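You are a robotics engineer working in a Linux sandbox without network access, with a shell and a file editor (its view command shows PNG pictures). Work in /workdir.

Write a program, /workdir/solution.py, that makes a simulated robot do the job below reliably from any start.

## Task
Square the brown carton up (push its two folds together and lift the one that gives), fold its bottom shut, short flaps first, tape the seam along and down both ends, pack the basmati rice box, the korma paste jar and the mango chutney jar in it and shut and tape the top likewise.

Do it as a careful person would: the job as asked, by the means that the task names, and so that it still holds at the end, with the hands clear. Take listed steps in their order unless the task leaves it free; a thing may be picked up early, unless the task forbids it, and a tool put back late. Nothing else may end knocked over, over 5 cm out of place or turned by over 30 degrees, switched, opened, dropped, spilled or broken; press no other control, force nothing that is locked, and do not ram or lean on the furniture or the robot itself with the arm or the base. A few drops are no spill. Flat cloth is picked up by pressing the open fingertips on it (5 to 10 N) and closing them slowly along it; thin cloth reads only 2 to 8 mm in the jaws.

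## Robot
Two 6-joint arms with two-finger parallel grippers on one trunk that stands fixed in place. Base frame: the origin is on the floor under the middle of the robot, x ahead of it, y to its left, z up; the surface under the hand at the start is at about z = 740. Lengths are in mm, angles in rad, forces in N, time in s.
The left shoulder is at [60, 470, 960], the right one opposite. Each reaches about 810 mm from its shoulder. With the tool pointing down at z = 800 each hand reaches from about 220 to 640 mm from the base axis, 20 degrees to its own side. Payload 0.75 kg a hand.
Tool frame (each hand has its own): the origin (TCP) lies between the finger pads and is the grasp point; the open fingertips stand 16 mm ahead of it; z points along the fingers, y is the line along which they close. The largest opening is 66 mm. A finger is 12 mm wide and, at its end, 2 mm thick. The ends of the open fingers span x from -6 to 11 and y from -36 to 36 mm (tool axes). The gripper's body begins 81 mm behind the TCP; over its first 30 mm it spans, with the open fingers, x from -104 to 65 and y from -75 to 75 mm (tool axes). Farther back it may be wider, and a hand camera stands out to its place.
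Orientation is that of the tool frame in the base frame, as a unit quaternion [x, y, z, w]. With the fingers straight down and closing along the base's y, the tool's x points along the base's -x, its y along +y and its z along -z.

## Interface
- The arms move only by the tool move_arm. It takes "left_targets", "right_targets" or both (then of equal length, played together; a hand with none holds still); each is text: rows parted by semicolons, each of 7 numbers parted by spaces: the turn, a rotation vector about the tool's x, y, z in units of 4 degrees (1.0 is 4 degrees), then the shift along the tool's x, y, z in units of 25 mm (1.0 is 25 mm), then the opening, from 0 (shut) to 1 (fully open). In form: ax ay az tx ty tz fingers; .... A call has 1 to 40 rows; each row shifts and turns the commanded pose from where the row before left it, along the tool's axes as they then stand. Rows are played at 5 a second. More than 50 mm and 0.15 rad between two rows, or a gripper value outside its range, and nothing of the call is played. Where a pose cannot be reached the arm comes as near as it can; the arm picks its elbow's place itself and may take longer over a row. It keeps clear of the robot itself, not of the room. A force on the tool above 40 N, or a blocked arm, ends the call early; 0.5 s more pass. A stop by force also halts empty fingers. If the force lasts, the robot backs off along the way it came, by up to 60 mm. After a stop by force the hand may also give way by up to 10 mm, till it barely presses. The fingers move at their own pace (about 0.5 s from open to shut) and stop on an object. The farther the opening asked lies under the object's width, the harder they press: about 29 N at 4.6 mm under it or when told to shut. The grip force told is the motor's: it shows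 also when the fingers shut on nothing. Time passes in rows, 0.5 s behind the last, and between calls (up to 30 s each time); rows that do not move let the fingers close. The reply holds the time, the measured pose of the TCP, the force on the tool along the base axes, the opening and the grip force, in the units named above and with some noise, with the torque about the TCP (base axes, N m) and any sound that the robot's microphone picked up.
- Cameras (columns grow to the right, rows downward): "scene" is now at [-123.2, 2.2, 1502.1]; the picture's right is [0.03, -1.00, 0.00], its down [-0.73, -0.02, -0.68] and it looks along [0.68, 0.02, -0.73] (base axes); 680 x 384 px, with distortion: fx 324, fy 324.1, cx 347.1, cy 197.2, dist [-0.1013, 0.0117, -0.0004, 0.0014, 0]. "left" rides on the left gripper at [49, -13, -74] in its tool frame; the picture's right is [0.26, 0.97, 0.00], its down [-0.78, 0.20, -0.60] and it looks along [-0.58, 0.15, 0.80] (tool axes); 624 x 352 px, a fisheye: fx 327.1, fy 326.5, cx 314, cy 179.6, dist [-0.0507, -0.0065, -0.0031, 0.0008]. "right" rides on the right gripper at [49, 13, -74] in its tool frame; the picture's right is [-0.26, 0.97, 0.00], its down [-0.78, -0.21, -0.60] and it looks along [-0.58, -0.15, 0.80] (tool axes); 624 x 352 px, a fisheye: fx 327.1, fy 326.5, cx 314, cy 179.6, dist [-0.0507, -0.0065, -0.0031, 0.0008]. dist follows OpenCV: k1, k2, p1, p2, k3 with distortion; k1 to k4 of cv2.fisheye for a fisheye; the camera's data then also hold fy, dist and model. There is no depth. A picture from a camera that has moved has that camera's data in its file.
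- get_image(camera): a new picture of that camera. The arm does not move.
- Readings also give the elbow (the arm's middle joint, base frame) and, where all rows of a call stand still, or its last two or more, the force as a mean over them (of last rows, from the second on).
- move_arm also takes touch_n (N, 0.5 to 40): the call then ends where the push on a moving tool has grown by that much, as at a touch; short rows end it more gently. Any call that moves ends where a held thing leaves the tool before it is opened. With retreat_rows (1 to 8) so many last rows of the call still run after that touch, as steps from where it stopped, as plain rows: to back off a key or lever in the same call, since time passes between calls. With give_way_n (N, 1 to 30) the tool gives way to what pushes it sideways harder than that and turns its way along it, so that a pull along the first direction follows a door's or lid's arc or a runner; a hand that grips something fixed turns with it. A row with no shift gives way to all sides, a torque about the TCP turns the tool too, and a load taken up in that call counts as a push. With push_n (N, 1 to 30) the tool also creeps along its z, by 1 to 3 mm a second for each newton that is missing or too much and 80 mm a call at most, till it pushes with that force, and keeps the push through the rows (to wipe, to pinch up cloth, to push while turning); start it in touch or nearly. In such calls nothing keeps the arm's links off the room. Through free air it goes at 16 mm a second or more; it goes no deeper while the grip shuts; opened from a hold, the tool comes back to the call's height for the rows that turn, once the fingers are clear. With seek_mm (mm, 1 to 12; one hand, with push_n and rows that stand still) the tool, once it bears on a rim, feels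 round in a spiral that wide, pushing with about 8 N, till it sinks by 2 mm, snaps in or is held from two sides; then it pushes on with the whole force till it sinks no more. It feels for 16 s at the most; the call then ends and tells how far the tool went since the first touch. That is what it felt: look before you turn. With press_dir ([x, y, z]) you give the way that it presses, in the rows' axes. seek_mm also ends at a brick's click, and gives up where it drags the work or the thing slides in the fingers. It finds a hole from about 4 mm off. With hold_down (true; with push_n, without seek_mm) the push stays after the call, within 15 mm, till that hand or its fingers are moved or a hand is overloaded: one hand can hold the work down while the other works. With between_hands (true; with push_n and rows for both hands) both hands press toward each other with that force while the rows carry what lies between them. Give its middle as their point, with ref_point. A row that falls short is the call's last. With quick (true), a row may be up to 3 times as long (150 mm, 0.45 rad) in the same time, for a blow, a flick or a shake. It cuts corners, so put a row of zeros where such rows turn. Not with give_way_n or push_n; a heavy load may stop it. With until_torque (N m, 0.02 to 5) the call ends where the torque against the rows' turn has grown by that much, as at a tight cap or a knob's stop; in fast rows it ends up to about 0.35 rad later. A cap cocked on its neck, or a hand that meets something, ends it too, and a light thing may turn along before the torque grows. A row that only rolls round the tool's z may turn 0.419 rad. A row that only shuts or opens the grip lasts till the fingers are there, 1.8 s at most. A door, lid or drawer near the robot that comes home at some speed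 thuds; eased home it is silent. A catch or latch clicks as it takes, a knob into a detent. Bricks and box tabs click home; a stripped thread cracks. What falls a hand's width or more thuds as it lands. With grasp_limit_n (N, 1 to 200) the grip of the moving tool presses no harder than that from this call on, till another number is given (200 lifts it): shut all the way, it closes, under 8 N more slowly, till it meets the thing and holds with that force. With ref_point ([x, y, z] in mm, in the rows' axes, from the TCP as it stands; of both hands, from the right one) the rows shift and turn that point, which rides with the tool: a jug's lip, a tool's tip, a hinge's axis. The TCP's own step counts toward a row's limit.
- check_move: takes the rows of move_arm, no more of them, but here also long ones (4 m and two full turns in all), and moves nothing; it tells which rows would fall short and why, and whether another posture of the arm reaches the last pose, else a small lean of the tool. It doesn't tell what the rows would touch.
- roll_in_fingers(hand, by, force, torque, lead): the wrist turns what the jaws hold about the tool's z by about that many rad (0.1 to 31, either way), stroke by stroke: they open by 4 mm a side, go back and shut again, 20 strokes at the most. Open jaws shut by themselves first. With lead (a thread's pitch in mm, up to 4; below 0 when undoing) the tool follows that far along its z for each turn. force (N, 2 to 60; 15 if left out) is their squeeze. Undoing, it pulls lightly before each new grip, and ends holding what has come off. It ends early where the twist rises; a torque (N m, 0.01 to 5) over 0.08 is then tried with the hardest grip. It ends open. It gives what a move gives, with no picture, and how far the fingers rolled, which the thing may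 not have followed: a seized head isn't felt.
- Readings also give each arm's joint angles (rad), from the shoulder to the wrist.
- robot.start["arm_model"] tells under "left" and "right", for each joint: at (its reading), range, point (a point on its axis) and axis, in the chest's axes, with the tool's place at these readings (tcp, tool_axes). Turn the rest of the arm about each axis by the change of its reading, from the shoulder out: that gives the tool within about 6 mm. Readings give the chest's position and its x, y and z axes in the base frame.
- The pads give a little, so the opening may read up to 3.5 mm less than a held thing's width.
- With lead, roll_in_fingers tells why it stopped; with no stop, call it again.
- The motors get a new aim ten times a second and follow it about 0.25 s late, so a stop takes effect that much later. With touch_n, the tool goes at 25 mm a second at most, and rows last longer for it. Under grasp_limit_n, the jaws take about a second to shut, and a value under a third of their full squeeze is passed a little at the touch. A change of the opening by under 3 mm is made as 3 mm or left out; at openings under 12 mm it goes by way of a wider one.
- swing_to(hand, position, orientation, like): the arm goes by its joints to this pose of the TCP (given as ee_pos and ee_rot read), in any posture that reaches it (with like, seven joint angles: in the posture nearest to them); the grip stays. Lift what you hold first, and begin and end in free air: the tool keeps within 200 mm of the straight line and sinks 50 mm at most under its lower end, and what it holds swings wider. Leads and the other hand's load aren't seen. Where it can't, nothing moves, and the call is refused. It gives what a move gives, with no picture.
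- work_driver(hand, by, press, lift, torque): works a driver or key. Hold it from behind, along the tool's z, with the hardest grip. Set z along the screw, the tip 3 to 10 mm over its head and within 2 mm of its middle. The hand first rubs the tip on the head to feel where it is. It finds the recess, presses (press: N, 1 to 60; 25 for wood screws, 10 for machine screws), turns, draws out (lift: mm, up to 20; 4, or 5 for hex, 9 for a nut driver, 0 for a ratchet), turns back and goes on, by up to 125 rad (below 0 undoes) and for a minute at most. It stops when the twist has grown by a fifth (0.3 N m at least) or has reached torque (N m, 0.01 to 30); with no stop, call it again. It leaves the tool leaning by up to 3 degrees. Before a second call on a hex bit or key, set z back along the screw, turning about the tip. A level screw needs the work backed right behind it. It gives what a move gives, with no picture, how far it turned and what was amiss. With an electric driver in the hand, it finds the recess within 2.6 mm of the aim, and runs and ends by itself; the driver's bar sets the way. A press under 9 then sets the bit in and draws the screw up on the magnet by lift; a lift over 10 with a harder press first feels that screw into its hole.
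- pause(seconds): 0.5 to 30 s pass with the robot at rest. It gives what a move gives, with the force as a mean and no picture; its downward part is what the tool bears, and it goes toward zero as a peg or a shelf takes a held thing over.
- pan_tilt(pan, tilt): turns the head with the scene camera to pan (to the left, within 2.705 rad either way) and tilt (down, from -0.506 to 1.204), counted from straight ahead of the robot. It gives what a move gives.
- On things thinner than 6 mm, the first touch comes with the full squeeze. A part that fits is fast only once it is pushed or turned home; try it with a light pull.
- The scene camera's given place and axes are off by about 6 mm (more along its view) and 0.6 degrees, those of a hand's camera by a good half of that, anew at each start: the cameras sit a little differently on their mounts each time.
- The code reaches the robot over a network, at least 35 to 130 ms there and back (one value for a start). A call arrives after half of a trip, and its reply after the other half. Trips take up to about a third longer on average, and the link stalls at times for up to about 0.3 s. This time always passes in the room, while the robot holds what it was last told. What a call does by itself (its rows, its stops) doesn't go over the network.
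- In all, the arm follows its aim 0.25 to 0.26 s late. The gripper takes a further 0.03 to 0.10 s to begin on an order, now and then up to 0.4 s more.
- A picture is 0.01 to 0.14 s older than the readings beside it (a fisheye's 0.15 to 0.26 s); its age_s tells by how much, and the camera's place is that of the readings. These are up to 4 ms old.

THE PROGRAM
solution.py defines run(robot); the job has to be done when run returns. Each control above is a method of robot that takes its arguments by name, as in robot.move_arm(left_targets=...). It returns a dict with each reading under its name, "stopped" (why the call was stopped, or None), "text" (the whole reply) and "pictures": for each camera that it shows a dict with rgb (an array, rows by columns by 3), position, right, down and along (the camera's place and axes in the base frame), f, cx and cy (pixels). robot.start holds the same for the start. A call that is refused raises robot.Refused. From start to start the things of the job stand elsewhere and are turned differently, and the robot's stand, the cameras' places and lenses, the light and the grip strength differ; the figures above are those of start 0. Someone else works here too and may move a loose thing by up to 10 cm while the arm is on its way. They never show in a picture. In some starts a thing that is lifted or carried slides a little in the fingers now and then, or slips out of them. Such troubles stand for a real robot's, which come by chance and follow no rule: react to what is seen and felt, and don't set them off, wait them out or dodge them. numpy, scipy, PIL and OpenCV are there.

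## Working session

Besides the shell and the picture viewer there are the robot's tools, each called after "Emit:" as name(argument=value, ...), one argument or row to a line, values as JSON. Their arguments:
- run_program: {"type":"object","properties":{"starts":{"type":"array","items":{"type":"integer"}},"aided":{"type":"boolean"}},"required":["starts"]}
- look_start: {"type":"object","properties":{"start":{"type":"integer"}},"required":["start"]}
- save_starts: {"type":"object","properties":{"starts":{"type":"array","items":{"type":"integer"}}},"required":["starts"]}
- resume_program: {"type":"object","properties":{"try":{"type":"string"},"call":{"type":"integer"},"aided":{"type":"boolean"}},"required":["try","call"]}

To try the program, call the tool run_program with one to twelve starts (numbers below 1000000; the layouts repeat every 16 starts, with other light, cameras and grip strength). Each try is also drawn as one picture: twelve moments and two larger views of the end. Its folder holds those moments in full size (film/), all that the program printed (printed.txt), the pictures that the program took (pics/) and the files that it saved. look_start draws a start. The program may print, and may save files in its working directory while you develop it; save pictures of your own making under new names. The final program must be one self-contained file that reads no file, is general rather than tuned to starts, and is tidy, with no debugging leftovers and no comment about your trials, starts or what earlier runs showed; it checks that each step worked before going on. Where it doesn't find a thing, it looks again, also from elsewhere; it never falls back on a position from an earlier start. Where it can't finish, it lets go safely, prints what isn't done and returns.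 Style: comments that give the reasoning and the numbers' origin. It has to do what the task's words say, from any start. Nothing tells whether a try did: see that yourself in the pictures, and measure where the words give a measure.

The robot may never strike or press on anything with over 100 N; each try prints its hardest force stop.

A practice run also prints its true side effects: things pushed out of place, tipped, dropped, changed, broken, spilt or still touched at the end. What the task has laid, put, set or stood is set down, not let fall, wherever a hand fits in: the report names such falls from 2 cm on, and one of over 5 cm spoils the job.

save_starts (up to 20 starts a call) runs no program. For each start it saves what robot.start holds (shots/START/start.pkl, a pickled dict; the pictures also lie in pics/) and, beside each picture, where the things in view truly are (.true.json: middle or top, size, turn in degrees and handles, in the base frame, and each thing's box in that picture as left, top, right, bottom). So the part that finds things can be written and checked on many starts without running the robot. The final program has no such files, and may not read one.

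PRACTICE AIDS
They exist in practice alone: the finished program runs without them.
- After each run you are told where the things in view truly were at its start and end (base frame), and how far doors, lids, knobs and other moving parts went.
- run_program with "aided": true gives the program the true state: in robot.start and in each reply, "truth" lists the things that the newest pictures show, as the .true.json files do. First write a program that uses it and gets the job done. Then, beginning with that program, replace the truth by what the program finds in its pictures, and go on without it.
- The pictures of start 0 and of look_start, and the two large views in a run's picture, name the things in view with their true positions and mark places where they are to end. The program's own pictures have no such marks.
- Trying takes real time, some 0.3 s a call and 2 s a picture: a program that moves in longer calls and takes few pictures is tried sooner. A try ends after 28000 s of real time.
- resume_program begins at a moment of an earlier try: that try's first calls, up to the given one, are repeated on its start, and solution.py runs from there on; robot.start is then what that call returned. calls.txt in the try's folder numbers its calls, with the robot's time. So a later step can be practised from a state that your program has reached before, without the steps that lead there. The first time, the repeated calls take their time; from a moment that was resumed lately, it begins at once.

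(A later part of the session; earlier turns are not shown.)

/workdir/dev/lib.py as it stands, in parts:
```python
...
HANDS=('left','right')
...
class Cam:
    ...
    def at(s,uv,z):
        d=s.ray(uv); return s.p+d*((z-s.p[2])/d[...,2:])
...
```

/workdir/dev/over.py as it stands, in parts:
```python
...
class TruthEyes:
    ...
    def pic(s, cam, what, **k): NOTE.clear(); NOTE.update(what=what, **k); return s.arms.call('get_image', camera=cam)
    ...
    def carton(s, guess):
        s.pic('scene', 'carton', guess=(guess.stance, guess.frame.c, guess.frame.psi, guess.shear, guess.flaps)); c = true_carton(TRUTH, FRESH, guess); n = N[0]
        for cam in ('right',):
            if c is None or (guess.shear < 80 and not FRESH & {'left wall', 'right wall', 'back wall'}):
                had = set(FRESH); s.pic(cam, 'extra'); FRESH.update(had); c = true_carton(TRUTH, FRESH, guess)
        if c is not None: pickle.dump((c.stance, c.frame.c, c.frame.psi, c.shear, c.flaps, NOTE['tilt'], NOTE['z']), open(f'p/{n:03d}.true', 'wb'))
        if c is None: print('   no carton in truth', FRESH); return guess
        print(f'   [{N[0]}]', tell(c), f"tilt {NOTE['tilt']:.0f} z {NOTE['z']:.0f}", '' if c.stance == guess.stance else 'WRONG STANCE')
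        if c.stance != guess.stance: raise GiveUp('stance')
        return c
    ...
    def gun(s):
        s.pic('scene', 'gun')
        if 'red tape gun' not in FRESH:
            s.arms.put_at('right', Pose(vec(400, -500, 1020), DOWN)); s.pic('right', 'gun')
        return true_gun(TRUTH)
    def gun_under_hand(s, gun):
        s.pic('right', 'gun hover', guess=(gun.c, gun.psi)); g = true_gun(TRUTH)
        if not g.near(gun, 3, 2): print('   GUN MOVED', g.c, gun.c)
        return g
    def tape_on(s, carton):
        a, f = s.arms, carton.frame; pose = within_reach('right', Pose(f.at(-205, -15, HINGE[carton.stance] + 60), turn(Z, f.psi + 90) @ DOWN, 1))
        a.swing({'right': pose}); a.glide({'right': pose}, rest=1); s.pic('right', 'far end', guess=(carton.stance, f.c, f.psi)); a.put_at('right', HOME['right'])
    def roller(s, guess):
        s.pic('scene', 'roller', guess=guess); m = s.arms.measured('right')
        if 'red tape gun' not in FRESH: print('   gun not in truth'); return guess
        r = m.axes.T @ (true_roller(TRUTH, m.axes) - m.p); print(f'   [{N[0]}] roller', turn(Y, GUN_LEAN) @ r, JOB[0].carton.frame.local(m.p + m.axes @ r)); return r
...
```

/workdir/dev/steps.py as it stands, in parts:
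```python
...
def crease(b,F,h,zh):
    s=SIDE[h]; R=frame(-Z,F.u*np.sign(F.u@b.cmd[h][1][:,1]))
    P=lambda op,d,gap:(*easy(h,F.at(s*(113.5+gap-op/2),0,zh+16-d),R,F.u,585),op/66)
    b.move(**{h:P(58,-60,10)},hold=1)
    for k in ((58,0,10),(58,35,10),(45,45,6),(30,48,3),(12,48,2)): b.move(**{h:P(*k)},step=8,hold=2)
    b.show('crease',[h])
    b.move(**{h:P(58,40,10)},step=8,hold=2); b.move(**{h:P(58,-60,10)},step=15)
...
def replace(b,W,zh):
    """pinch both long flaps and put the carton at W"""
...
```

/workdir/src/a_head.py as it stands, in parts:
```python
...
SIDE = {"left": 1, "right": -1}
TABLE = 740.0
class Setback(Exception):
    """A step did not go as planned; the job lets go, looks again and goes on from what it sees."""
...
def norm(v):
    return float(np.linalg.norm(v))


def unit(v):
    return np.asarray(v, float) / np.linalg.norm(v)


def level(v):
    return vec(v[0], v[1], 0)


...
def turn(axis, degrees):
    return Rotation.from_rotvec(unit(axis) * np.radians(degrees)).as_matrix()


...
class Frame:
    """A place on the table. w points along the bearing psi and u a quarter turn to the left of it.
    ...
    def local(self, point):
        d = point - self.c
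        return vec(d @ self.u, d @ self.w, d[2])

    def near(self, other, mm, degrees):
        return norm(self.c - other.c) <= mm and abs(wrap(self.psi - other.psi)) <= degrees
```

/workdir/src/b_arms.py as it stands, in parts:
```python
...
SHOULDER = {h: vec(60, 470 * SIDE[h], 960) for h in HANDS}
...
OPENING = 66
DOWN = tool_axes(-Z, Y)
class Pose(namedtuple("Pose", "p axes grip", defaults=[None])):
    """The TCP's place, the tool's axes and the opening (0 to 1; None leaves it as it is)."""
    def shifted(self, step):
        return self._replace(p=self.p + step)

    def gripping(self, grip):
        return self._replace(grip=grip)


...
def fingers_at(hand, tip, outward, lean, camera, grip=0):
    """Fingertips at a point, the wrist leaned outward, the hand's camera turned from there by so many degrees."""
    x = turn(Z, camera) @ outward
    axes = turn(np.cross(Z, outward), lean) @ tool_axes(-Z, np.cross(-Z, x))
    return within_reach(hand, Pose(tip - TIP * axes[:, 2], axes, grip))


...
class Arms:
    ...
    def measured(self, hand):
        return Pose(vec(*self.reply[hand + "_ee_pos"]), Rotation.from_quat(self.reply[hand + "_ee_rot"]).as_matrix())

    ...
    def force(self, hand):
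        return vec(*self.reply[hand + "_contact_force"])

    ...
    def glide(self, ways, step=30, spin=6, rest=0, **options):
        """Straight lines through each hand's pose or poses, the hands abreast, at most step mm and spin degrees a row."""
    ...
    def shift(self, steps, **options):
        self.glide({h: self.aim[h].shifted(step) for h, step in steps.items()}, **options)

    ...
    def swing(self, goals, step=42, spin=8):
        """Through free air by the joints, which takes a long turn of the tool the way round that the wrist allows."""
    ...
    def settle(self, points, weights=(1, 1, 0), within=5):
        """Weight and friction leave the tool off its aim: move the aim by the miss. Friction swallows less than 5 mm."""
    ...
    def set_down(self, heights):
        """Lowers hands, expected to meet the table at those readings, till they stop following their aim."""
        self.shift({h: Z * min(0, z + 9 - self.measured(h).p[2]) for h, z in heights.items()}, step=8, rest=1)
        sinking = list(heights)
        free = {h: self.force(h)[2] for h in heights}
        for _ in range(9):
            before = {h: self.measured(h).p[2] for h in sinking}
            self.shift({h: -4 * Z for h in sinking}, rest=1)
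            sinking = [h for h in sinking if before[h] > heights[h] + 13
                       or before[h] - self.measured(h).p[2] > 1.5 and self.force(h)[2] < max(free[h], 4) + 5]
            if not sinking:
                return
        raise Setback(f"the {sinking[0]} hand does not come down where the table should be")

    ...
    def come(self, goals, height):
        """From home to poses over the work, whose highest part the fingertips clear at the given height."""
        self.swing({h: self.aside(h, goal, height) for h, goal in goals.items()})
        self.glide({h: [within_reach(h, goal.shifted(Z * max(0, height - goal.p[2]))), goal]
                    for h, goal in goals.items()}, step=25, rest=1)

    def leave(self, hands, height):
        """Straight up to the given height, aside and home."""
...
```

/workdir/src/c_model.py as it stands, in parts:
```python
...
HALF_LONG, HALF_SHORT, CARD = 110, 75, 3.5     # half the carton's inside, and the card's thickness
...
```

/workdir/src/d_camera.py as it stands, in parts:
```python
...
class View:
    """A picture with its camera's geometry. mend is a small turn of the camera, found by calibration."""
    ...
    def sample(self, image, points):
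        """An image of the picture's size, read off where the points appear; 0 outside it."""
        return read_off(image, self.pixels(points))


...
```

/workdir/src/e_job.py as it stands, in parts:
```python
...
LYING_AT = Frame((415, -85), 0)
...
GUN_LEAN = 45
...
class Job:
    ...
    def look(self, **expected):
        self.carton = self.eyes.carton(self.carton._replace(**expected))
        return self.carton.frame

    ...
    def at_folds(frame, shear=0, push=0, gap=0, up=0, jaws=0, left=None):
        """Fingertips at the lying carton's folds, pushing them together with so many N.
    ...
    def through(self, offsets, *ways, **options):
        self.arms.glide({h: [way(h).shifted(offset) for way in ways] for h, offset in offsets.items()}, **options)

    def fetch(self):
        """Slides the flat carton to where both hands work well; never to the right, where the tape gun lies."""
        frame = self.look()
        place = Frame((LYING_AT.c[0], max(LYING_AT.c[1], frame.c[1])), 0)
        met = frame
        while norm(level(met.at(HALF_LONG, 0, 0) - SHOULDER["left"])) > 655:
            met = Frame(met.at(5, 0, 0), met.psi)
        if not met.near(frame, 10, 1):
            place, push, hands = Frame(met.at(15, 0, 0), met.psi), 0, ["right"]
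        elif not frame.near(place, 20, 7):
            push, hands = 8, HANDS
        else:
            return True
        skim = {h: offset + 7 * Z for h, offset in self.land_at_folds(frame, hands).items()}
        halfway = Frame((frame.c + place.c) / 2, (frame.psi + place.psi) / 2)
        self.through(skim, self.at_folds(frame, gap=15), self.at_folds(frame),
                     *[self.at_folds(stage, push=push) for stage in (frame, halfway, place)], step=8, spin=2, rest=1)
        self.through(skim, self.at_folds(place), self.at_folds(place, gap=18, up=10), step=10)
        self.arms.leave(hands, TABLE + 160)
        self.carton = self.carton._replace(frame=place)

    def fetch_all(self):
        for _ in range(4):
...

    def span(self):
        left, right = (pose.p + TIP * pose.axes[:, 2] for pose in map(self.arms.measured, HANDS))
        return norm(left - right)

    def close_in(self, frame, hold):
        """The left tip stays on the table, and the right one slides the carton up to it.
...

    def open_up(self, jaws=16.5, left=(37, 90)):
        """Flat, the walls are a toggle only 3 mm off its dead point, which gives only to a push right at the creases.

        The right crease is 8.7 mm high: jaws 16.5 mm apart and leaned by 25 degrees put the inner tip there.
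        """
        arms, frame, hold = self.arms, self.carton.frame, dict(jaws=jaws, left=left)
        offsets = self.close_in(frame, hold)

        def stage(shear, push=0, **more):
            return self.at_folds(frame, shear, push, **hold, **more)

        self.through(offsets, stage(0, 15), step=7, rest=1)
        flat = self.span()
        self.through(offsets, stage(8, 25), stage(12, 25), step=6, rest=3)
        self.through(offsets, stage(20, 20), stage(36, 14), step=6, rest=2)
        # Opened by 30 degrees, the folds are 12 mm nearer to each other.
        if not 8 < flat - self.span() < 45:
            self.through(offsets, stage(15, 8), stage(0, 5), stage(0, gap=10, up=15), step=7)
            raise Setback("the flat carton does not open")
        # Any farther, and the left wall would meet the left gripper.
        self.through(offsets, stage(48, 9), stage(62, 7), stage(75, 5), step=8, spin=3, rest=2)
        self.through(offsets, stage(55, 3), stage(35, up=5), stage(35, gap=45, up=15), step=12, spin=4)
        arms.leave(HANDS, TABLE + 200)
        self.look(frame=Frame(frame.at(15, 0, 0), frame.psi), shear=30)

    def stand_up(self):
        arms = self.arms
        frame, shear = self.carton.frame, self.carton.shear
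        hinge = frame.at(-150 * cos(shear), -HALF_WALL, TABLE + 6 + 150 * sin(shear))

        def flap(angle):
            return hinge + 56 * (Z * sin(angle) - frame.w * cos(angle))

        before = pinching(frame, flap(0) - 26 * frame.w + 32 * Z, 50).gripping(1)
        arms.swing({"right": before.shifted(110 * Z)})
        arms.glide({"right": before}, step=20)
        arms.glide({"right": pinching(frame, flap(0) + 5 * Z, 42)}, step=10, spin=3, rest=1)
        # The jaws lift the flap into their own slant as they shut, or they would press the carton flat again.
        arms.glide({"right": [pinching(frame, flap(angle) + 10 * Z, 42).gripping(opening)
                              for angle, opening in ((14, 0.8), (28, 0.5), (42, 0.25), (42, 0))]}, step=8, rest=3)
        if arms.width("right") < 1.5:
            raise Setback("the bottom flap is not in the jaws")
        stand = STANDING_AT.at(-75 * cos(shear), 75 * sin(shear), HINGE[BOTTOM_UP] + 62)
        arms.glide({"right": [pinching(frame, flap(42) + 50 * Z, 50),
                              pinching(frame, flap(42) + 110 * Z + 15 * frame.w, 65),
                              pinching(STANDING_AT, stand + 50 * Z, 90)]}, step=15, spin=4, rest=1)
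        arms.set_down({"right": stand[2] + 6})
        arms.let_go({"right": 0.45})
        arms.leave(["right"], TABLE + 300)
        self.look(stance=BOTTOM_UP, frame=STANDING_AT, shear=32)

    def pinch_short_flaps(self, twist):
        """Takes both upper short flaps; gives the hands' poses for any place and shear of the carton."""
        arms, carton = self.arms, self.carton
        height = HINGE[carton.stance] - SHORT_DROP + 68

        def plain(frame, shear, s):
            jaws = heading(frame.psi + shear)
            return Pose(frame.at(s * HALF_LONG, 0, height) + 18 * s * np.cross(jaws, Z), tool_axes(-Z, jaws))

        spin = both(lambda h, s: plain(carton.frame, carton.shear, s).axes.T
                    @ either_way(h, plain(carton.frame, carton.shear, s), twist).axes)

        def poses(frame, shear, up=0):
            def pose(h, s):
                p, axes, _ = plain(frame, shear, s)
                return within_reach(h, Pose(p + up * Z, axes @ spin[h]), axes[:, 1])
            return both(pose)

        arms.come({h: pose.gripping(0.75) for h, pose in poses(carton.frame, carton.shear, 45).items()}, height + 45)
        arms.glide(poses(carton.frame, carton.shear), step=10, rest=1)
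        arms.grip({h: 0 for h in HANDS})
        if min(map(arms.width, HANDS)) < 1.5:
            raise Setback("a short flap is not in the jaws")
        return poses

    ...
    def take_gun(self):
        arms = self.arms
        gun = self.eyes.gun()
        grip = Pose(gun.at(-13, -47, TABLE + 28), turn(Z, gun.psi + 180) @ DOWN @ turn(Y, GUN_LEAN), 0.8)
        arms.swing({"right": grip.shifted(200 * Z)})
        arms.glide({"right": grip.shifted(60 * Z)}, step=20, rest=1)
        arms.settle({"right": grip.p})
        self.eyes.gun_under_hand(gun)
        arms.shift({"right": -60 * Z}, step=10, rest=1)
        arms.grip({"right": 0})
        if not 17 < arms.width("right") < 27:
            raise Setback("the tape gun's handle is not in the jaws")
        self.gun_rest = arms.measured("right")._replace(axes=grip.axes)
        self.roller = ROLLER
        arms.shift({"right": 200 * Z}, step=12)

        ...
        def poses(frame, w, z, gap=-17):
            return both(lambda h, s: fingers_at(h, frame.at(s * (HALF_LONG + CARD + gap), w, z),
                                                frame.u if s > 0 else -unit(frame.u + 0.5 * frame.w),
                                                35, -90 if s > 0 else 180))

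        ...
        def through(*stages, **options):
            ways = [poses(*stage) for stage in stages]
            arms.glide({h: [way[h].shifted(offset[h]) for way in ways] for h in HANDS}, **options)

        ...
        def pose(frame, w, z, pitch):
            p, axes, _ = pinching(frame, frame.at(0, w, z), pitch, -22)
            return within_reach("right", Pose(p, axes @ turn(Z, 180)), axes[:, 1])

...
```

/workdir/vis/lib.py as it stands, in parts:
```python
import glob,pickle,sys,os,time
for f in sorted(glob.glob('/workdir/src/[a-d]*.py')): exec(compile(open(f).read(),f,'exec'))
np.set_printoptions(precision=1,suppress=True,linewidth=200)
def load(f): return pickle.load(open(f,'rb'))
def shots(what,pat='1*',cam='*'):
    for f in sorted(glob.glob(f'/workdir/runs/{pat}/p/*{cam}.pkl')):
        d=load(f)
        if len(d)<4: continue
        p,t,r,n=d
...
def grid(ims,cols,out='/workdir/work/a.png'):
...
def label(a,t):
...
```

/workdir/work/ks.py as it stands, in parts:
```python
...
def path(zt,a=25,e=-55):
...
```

View /workdir/work/a.png

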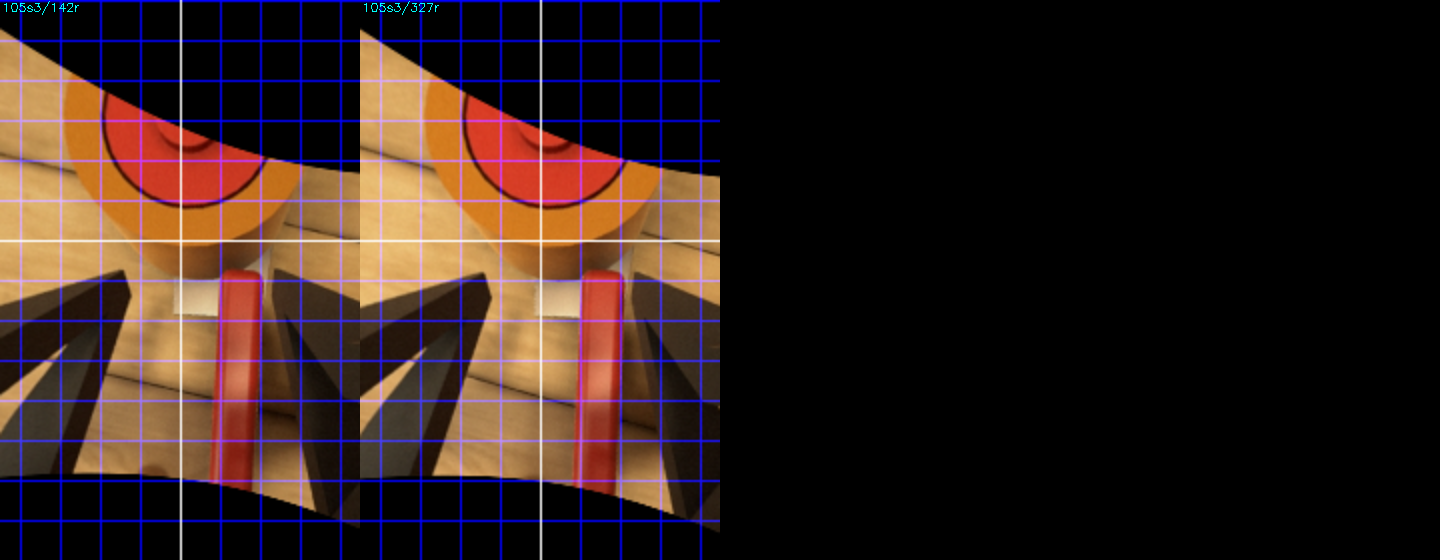

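```bash
cd /workdir && cat > vis/t1.py <<'E'
exec(open('/workdir/vis/lib.py').read())
ims=[]
for s in (7,9,11,13):
    d=load(f'/workdir/shots/{s}/start.pkl'); import json
    T={x['name']:x for x in json.load(open(glob.glob(f'/workdir/shots/{s}/pics/*scene*.true.json')[0]))} if 0 else None
    j=json.load(open(glob.glob(f'/workdir/shots/{s}/**/*scene*.true.json',recursive=True)[0])); j=j['things'] if isinstance(j,dict) else j
    g=[x for x in j if 'gun' in x['name']]
    if not g: continue
    g=g[0]; v=View(d['pictures']['scene']); F=Frame(g['centre'],g['yaw'])
    w,u=np.mgrid[180:-180:-1,90:-90:-1]; P=F.c+u[...,None]*F.u+w[...,None]*F.w+784*Z
    a=v.sample(v.rgb,P); a[::20,:,2]=255; a[:,10::20,2]=255; a[180,:]=255; a[:,90]=255
    ims.append(label(cv2.resize(a,None,fx=2,fy=2),str(s)))
grid(ims[:4],4)
E
python3 vis/t1.py; ls runs/*/p/*r.pkl | wc -l; grep -l "roller" runs/*/log.txt
```

```text
195
runs/019_start10/log.txt
runs/036_start10/log.txt
runs/037_start10/log.txt
runs/038_start10/log.txt
runs/039_start10/log.txt
runs/040_start10/log.txt
runs/042_start10/log.txt
runs/045_start10/log.txt
runs/047_start10/log.txt
runs/048_start10/log.txt
runs/049_start10/log.txt
runs/050_start10/log.txt
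runs/051_start10/log.txt
runs/053_start10/log.txt
runs/054_start10/log.txt
runs/055_start10/log.txt
runs/056_start10/log.txt
runs/057_start10/log.txt
runs/061_start10/log.txt
runs/063_start10/log.txt
runs/064_start10/log.txt
runs/065_start10/log.txt
runs/066_start10/log.txt
runs/099_start2/log.txt
runs/102_start2/log.txt
runs/105_start3/log.txtTraceback (most recent call last):
  File "/workdir/vis/t1.py", line 13, in <module>
    grid(ims[:4],4)
    ~~~~^^^^^^^^^^^
  File "<string>", line 14, in grid
ValueError: max() iterable argument is empty
```

View /workdir/work/a.png

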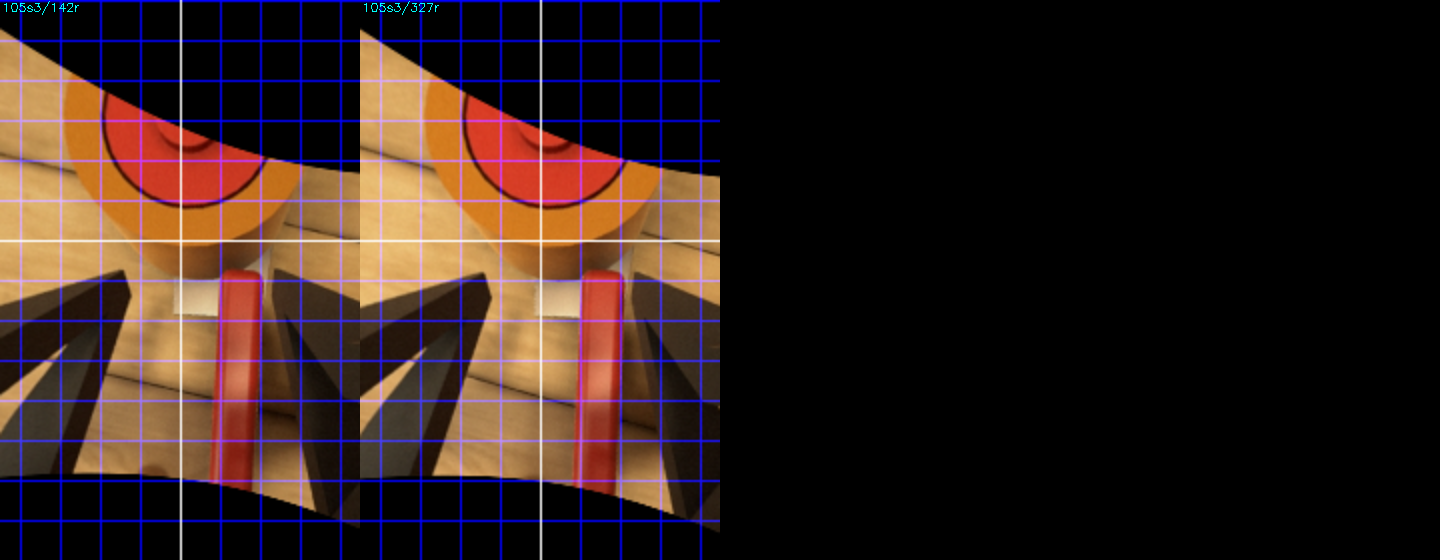

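```bash
cd /workdir && cat >> vis/lib.py <<'E'
def first_truth(run,name):
    for f in sorted(glob.glob(f'{run}/p/*.pkl')):
        for x in load(f)[1] or []:
            if x['name']==name: return x
E
cat > vis/t1.py <<'E'
exec(open('/workdir/vis/lib.py').read())
ims=[]
for run in sorted(glob.glob('/workdir/runs/105*')):
    g=first_truth(run,'red tape gun')
    if not g: continue
    f=[x for x in shots('carton',os.path.basename(run))][0]; v=View(f[1]); F=Frame(g['centre'],g['yaw'])
    w,u=np.mgrid[180:-180:-1,90:-90:-1]; P=F.c+u[...,None]*F.u+w[...,None]*F.w+784*Z
    a=v.sample(v.rgb,P); a[::20,:,2]=255; a[:,10::20,2]=255; a[180,:]=255; a[:,90]=255
    ims.append(label(cv2.resize(a,None,fx=2,fy=2),run[-10:]))
grid(ims[:4],4); print(len(ims))
E
python3 vis/t1.py
```

```text
6
```

View /workdir/work/a.png

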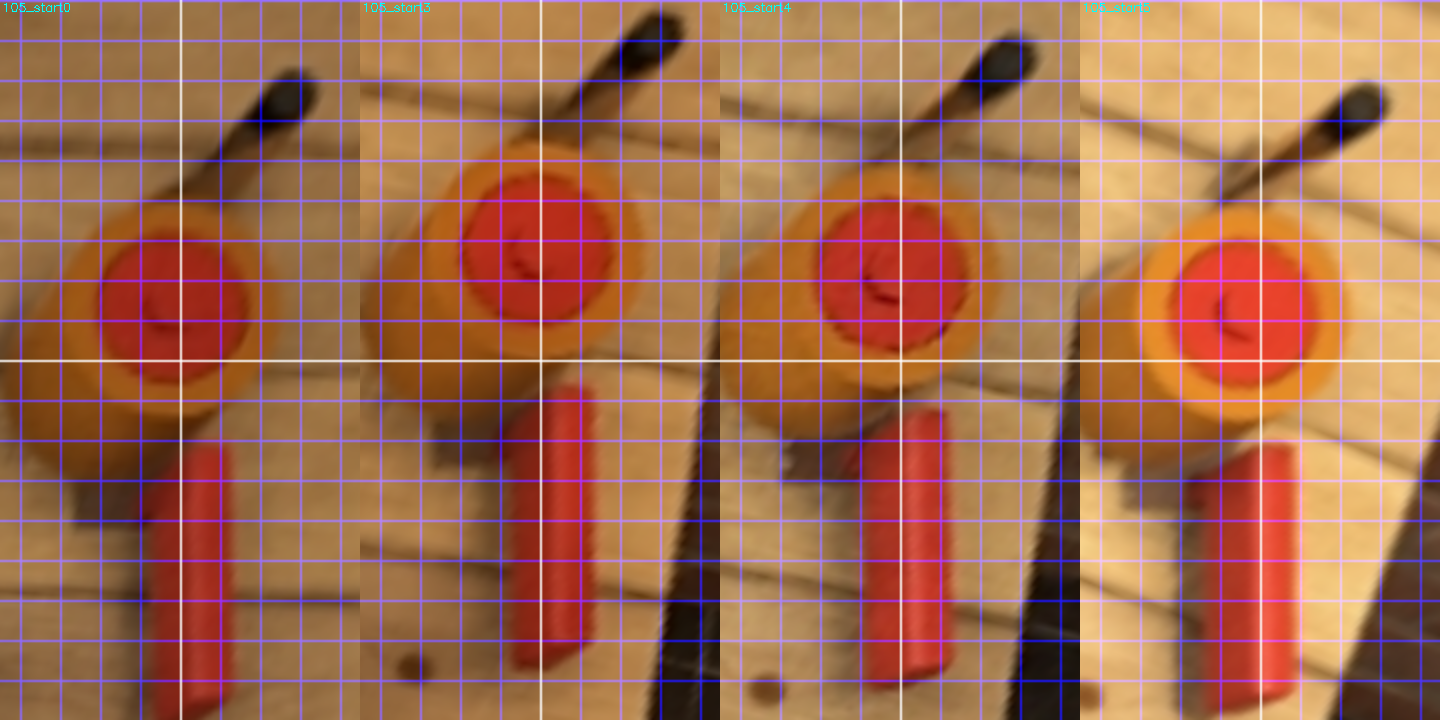

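```bash
cd /workdir && python3 - <<'E'
import re
p='src/e_job.py'; s=open(p).read()
def rep(a,b,cnt=1):
    global s
    assert s.count(a)>=1,a
    s=s.replace(a,b) if cnt==0 else s.replace(a,b,cnt)
# opening: retries, release
a=s.index('    def open_up(self'); b=s.index('    def stand_up')
s=s[:a]+'''    def break_toggle(self, frame, hold, push):
        """Flat, the walls are a toggle only 3 mm off its dead point, which gives only to a push right at the creases.

        Gives the hands' offsets with the carton held open by 36 degrees, or None if it stays flat.
        """
        offsets = self.close_in(frame, hold)

        def stage(shear, push=0, **more):
            return self.at_folds(frame, shear, push, **hold, **more)

        self.through(offsets, stage(0, 14), step=7, rest=1)
        flat = self.span()
        self.through(offsets, stage(8, push), stage(12, push), step=6, rest=3)
        self.through(offsets, stage(20, 0.85 * push), stage(36, 14), step=6, rest=2)
        # Opened by 30 degrees, the folds are 12 mm nearer to each other.
        if 8 < flat - self.span() < 45:
            return offsets
        self.through(offsets, stage(15, 8), stage(0, 5), stage(0, gap=10, up=15), step=7)
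        self.arms.leave(HANDS, TABLE + 160)

    def open_up(self):
        # The right crease is 8.7 mm high: jaws 16.5 mm apart and leaned by 25 degrees put the inner tip there.
        for jaws, push in ((16.5, 19), (20, 23), (13, 23), (16.5, 26)):
            frame, hold = self.carton.frame, dict(jaws=jaws, left=(37, 90))
            offsets = self.break_toggle(frame, hold, push)
            if offsets:
                break
            self.look()
        else:
            raise Setback("the flat carton does not open")

        def stage(shear, push=0, **more):
            return self.at_folds(frame, shear, push, **hold, **more)

        # Any farther, and the left wall would meet the left gripper.
        self.through(offsets, stage(48, 9), stage(62, 7), stage(75, 5), step=8, spin=3, rest=2)
        self.through(offsets, stage(55, 3), stage(38, up=5), step=12, spin=4)
        held = self.look(frame=Frame(frame.at(offsets["left"] @ frame.u, 0, 0), frame.psi), shear=40)
        self.through(offsets, stage(35, gap=45, up=15), step=12, rest=1)
        if held.local(self.look(shear=30).c)[0] < -22:
            self.free_from_crease(offsets["left"][2])
        self.arms.leave(HANDS, TABLE + 200)
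        self.look()

    def free_from_crease(self, table):
        """The carton follows the right fingertip, which has lodged in the crease. The left one pins it by its left wall."""
        arms, frame = self.arms, self.carton.frame

        def on_left_wall(up):
            return fingers_at("left", frame.at(HALF_LONG - 18, 0, TABLE + table + up), frame.u, 20, 90)

        arms.shift({"left": 35 * Z}, step=12)
        arms.glide({"left": on_left_wall(45)}, step=15, rest=1)
        arms.settle({"left": on_left_wall(45).p})
        arms.shift({"left": -42 * Z}, step=7, rest=2)
        arms.shift({"right": -45 * frame.u + 10 * Z}, step=8, rest=2)
        if frame.local(self.look(shear=25).c)[0] < -22:
            raise Setback("the right fingertip is caught in the crease")

'''+s[b:]
rep('''        arms.set_down({"right": stand[2] + 6})''','''        arms.set_down({"right": stand[2] + 20})''')
rep('''+ 18 * s * np.cross(jaws, Z)''','''+ 38 * s * np.cross(jaws, Z)''')
rep('''        arms.come({h: pose.gripping(0.75) for h, pose in poses(carton.frame, carton.shear, 45).items()}, height + 45)
''','''        # The inner fingers go down the middle of the wedge between a short flap and its long neighbour.
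        opening = np.clip(113 * np.tan(np.radians(min(carton.shear, 45))), 32, 50) / OPENING
        hover = poses(carton.frame, carton.shear, 45)
        arms.come({h: pose.gripping(opening) for h, pose in hover.items()}, height + 45)
''')
rep('''        gun = self.eyes.gun()
        grip = Pose(gun.at(-13, -47, TABLE + 28), turn(Z, gun.psi + 180) @ DOWN @ turn(Y, GUN_LEAN), 0.8)
        arms.swing({"right": grip.shifted(200 * Z)})
        arms.glide({"right": grip.shifted(60 * Z)}, step=20, rest=1)
        arms.settle({"right": grip.p})
        self.eyes.gun_under_hand(gun)
        arms.shift({"right": -60 * Z}, step=10, rest=1)
''','''        gun = self.eyes.gun()

        def grip_on(gun):
            return Pose(gun.at(HANDLE_U, -47, TABLE + 28), turn(Z, gun.psi + 180) @ DOWN @ turn(Y, GUN_LEAN), 0.9)

        arms.swing({"right": grip_on(gun).shifted(200 * Z)})
        arms.glide({"right": grip_on(gun).shifted(60 * Z)}, step=20, rest=1)
        grip = grip_on(self.eyes.gun_under_hand(gun))
        arms.glide({"right": grip.shifted(45 * Z)}, step=8, rest=1)
        arms.settle({"right": grip.p})
        arms.shift({"right": -45 * Z}, step=10, rest=1)
''')
rep('''        self.carton = self.carton._replace(frame=place)

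''','''        self.carton = self.carton._replace(frame=place)

''')
open(p,'w').write(s)
p='src/b_arms.py'; s=open(p).read()
rep('''            sinking = [h for h in sinking if before[h] > heights[h] + 13
                       or before[h] - self.measured(h).p[2] > 1.5 and self.force(h)[2] < max(free[h], 4) + 5]
''','''            borne = {h: self.force(h)[2] - max(free[h], 4) for h in sinking}
            # Well above the table, a hand that stands still is more likely held by its joints' friction.
            sinking = [h for h in sinking if (borne[h] < 14 if before[h] > heights[h] + 13
                                              else borne[h] < 5 and before[h] - self.measured(h).p[2] > 1.5)]
''')
rep("for _ in range(9):\n            before","for _ in range(11):\n            before")
open(p,'w').write(s)
p='src/c_model.py'; s=open(p).read()
s+='''

# The tape gun lies on its side; in its frame, w runs from the handle toward the roller.
HANDLE_U, HANDLE_W, HANDLE_TOP = -17, (-156, -30), TABLE + 44
'''
open(p,'w').write(s)
E
cat >> src/d_camera.py <<'E'


def handle_in(view, gun):
    """The gun's frame from its red handle, seen from close above; None if it isn't there."""
    w, u = np.mgrid[-150:20, -70:40]
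    rgb = view.sample(view.rgb, gun.c + u[..., None] * gun.u + w[..., None] * gun.w + HANDLE_TOP * Z)
    red = (rgb[..., 0] > 1.75 * rgb[..., 1]) & (rgb[..., 0] > 40) & (rgb[..., 1] < 2.2 * rgb[..., 2] + 8)
    labels, count = ndimage.label(ndimage.binary_closing(ndimage.binary_opening(red), np.ones((7, 7))))
    if not count:
        return None
    handle = ndimage.binary_fill_holes(labels == np.bincount(labels.ravel())[1:].argmax() + 1)
    rows = [i for i, row in enumerate(handle) if row.any() and 17 < np.ptp(u[i, row]) < 36]
    if len(rows) < 50:
        return None
    slope, offset = np.polyfit(w[rows, 0], [(u[i, handle[i]].min() + u[i, handle[i]].max()) / 2 for i in rows], 1)
    front = w[rows, 0].max() + 2
    end = Frame(gun.at(offset + slope * front, front, 0), gun.psi + np.degrees(np.arctan(slope)))
    return Frame(end.at(-HANDLE_U, -HANDLE_W[1], 0), end.psi)
E
cat > vis/t1.py <<'E'
exec(open('/workdir/vis/lib.py').read())
for f,p,T,r,n in shots('gun hover','[01][09]*'):
    v=View(p); g=T['red tape gun']; F=Frame(g['centre'],g['yaw']); h=handle_in(v,F); print(F.local(h.at(-17,-47,0)),h.psi-F.psi)
E
python3 vis/t1.py
python3 - <<'E'
p='/workdir/dev/over.py'; s=open(p).read()
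a=s.index("        s.pic('right', 'gun hover'"); b=s.index("    def tape_on")
s=s[:a]+"""        g = handle_in(View(s.pic('right', 'gun hover', guess=(gun.c, gun.psi))['pictures']['right']), gun)
        print('   handle', None if g is None else (gun.local(g.at(-17, -47, 0)), round(g.psi - gun.psi, 1)))
        return g or gun
"""+s[b:]
s=s.replace("        for cam in ('right',):","        for cam in ('right', 'left'):")
open(p,'w').write(s)
E
./sl 5 2 3 105 | cut -c1-150; ./bld && python3 work/dry2.py 0 2 5 | grep -v 'star\|span' | tail
```

```text
[-29.2 -20.    0. ] -1.8038310988908552
[-30.8 -32.    0. ] -2.6728343213008063
== 2 fetch_all @69 t=105 real 162
 no carton in truth {'korma paste jar', 'red tape gun', 'right wall', 'right bottom flap', 'gold star', 'basmati rice box', 'mango chutney jar', 'whit
 [72] l [431 122 892] e[-5 4 -8] F[-8 6 2] | r [285 -392 900] e[-1 -1 0] F[1 -1 5] | (477,-84) -18 lw=2
 [73] l [515 47 780] e[-1 3 -5] F[0 0 4] | r [389 -356 784] e[-1 0 -1] F[2 1 4] | (477,-84) -18 lw=2
 [74] lying [477.4 -83.6] psi -17.6 sh 2 flaps [0 0 0 0 0 0 0 0] tilt 0 z 742 
 [75] l [513 48 763] e[-2 5 -8] F[-7 6 3] | r [389 -356 766] e[-1 0 -1] F[1 -1 5] | (477,-84) -18 lw=2
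 [76] l [513 48 760] e[-3 4 -7] F[-4 3 4] | r [389 -356 763] e[-1 0 -1] F[1 0 5] | (477,-84) -18 lw=2
 [77] l [513 49 755] e[-3 5 -8] F[-5 4 4] | r [388 -356 760] e[-2 0 0] F[-1 -1 9] | (477,-84) -18 lw=2
 [78] l [513 49 754] e[-3 5 -5] F[-11 9 8] | r [389 -356 760] e[-1 0 4] F[-8 -5 24] | (477,-84) -18 lw=2
 [79] l [513 48 754] e[-3 5 -2] F[-14 12 14] | (477,-84) -18 lw=2
 [80] l [424 42 755] e[23 17 -6] F[14 -4 2] | r [406 -341 763] e[-4 -1 -4] F[-8 -2 4] | (455,-80) -8 lw=2
 [81] l [408 55 754] e[-5 2 -16] F[9 -9 -7] | r [408 -372 768] e[-7 1 -9] F[4 1 -7] | (454,-80) -8 lw=2
 [82] l [339 138 889] e[-2 1 -11] F[7 -8 -3] | r [309 -401 896] e[0 1 -4] F[8 0 -3] | (454,-80) -8 lw=2
 [83] l [299 468 1051] e[-42 331 151] F[0 -1 -6] | 
 [84] r [299 -469 1052] e[-10 -67 152] F[1 0 -4] | 
 no carton in truth {'korma paste jar', 'red tape gun', 'right wall', 'right bottom flap', 'gold star', 'basmati rice box', 'mango chutney jar', 'whit
== 3 open_up @86 t=129 real 196
 [87] l [344 138 899] e[0 2 -1] F[1 0 5] | r [307 -406 900] e[-1 -1 0] F[1 0 5] w16.0 | (454,-80) -8 lw=2
 [88] l [416 54 780] e[0 2 -4] F[2 -1 4] | r [414 -379 787] e[-1 -1 -1] F[2 0 4] w16.0 | (454,-80) -8 lw=2
 [89] lying [454.1 -80.3] psi -7.8 sh 2 flaps [0 0 0 0 0 0 0 0] tilt 0 z 742 
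<run_path>.Setback: the carton has been moved
0 open_up the flat carton does not open ['760, in open_up']
0 k[484. 180.]0 m[300. 212.]0 r[380. 244.]135
2 open_up the flat carton does not open ['760, in open_up']
2 k[276. 188.]0 r[516. 180.]0 m[260. 276.]0
5 open_up the flat carton does not open ['760, in open_up']
5 k[276. 188.]0 m[260. 276.]0 r[588. 292.]90
```

```bash
cd /workdir && python3 - <<'E'
p='src/e_job.py'; s=open(p).read()
a=s.index('    def fetch(self'); b=s.index('    def span(self')
s=s[:a]+'''    def drag(self, frame, place, spots):
        """Slides the flat carton by fingertips pressed on it, at so many mm along it for each hand."""
        arms = self.arms

        def on_top(frame, up):
            tips = {h: frame.at(u, 0, TABLE + 11 + up) for h, u in spots.items()}
            return {h: fingers_at(h, tip, unit(level(SHOULDER[h] - tip)), 8, -90 * SIDE[h], grip=0.5)
                    for h, tip in tips.items()}

        hover = on_top(frame, 25)
        arms.come(hover, TABLE + 160)
        arms.settle({h: pose.p for h, pose in hover.items()})
        arms.set_down({h: pose.p[2] for h, pose in on_top(frame, 0).items()})
        sunk = {h: Z * (arms.measured(h).p[2] - 7 - pose.p[2]) for h, pose in on_top(frame, 0).items()}
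        # The arms trail their aim by some 12 mm under this drag.
        beyond = Frame(place.c + 12 * unit(place.c - frame.c), place.psi)
        stages = [Frame(frame.c + (beyond.c - frame.c) * t, frame.psi + (beyond.psi - frame.psi) * t)
                  for t in np.linspace(0, 1, 5)] + [place]
        arms.glide({h: [on_top(stage, 0)[h].shifted(sunk[h]) for stage in stages] for h in spots}, step=8, spin=3, rest=1)
        arms.leave(list(spots), TABLE + 160)

    def fetch_all(self):
        """Brings the flat carton to where both hands work well; never to the right, where the tape gun lies."""
        for _ in range(5):
            frame = self.look()
            place = Frame((LYING_AT.c[0], max(LYING_AT.c[1], frame.c[1])), 0)
            if frame.near(place, 22, 7):
                return
            if norm(level(frame.at(70, 0, 0) - SHOULDER["left"])) < 640:
                spots = {"left": 70, "right": -200}
            else:
                spots, place = {"right": -75}, Frame(place.c, frame.psi)
            self.drag(frame, place, spots)
            self.carton = self.carton._replace(frame=place)
        raise Setback("the flat carton does not slide to its place")

'''+s[b:]
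open(p,'w').write(s)
p='src/d_camera.py'; s=open(p).read()
s=s.replace('''    rows = [i for i, row in enumerate(handle) if row.any() and 17 < np.ptp(u[i, row]) < 36]
    if len(rows) < 50:
        return None
''','''    runs, count = ndimage.label([row.any() and 17 < np.ptp(u[0, row]) < 32 for row in handle])
    rows = np.flatnonzero(runs == np.bincount(runs, runs > 0).argmax())
    if not count or len(rows) < 50:
        return None
''')
open(p,'w').write(s)
E
python3 vis/t1.py; ./bld last=2 && python3 work/dry2.py 0 1 2 3 5 7 8 11 12 13| grep -v 'star\|span' | cut -c1-120 | tail -20; cat work/dry2.py | head -50
```

```text
[-29.8 -32.    0. ] -2.165361001343819
[-30.8 -32.    0. ] -2.6728343213008063
1 m[276. 188.]0 k[468. 196.]0 r[260. 300.]90
2 fetch_all the left hand cannot reach [nan nan nan] ['712, in fetch_all', '698, in drag', '686, in on_top', '194, in fi
2 open_up the flat carton does not open ['771, in open_up']
2 k[276. 188.]0 r[516. 180.]0 m[260. 276.]0
3 open_up the flat carton does not open ['771, in open_up']
3 k[404. 236.]0 r[300. 244.]90
5 fetch_all the left hand cannot reach [nan nan nan] ['712, in fetch_all', '698, in drag', '686, in on_top', '194, in fi
5 open_up the flat carton does not open ['771, in open_up']
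5 k[276. 188.]0 m[260. 276.]0 r[588. 292.]90
7 open_up the flat carton does not open ['771, in open_up']
7 m[276. 188.]0 k[484. 180.]0 r[260. 300.]90
8 fetch_all the left hand cannot reach [nan nan nan] ['712, in fetch_all', '698, in drag', '686, in on_top', '194, in fi
8 open_up the flat carton does not open ['771, in open_up']
8 m[484. 188.]0 k[300. 212.]0 r[380. 244.]135
11 open_up the flat carton does not open ['771, in open_up']
11 k[276. 188.]0 r[260. 300.]90
12 open_up the flat carton does not open ['771, in open_up']
12 r[276. 220.]90 m[260. 332.]0
13 open_up the flat carton does not open ['771, in open_up']
13 m[412. 244.]0
"""kinematic dry run of the built solution.py: no physics, the eyes see what is expected"""
import sys,pickle,glob,json,os,numpy as np
os.makedirs('/tmp/dry',exist_ok=True); os.chdir('/tmp/dry')
exec(open('/workdir/solution.py').read())
def dry(n):
    start=pickle.load(open(f'/workdir/shots/{n}/start.pkl','rb'))
    for f in glob.glob(f'/workdir/shots/{n}/pics/*.true.json'):
        for t in json.load(open(f))['things']: TRUTH[_short(t['name'])]=t; FRESH.add(_short(t['name']))
    class R: pass
    r=R(); r.start=start
    Arms.call=lambda s,c,**k:dict(stopped=None,text='')
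    Arms.measured=lambda s,h:s.aim[h]._replace(grip=None) if hasattr(s,'aim') else HOME[h]
    Arms.set_down=lambda s,H:s.shift({h:Z*(z-4-s.aim[h].p[2]) for h,z in H.items()})
    Arms.width=lambda s,h:45 if h=='left' else 22
    job=Job(r); e=job.eyes=TruthEyes(job.arms); flat=true_carton(TRUTH,FRESH); t=TRUTH['inside']; flat=Carton(LYING,Frame(vec(*t['top'])+45*heading(t['yaw']+90),t['yaw']+90),2,(0,)*8)
    e.flat_carton=lambda:flat; e.carton=lambda g:g; e.good_under_hand=lambda n,g:g; e.roller=lambda g:g; e.gun_under_hand=lambda g:g; e.pic=lambda *a,**k:0
    e.gun=lambda:Frame(flat.frame.c+vec(5,-410,0),10); g0=e.goods(); e.goods=lambda:dict(g0)
    pk=job.parking
    def parking(nm,room):
        r=g0[nm]=pk(nm,room); out.append(f'{nm[0]}{r.p[:2]}{r.yaw}'); return r
    job.parking=parking; out=[]
    for s in Job.STEPS:
        try: getattr(job,s)()
        except (Setback,GiveUp) as x:
            tb=[l for l in traceback.format_exc().splitlines() if 'line' in l and 'File' in l]; print(n,s,x,[l.split('line ')[1] for l in tb[1:]])
            job.arms.aim={h:HOME[h].gripping(0) for h in HANDS}
    print(n,*out)
for n in (map(int,sys.argv[1:]) if sys.argv[1:] else range(16)): TRUTH.clear(); FRESH.clear(); dry(n)
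```

```bash
cd /workdir && python3 - <<'E'
p='src/e_job.py'; s=open(p).read()
s=s.replace("beyond = Frame(place.c + 12 * unit(place.c - frame.c), place.psi)","beyond = Frame(place.c + (place.c - frame.c) * 12 / max(12, norm(place.c - frame.c)), place.psi)")
open(p,'w').write(s)
E
./bld last=6 && python3 work/dry2.py | grep -v 'star\|span\|does not open\|\]0\|\]90\|\]135' | cut -c1-150 | tail
```

```text
(no output)
```

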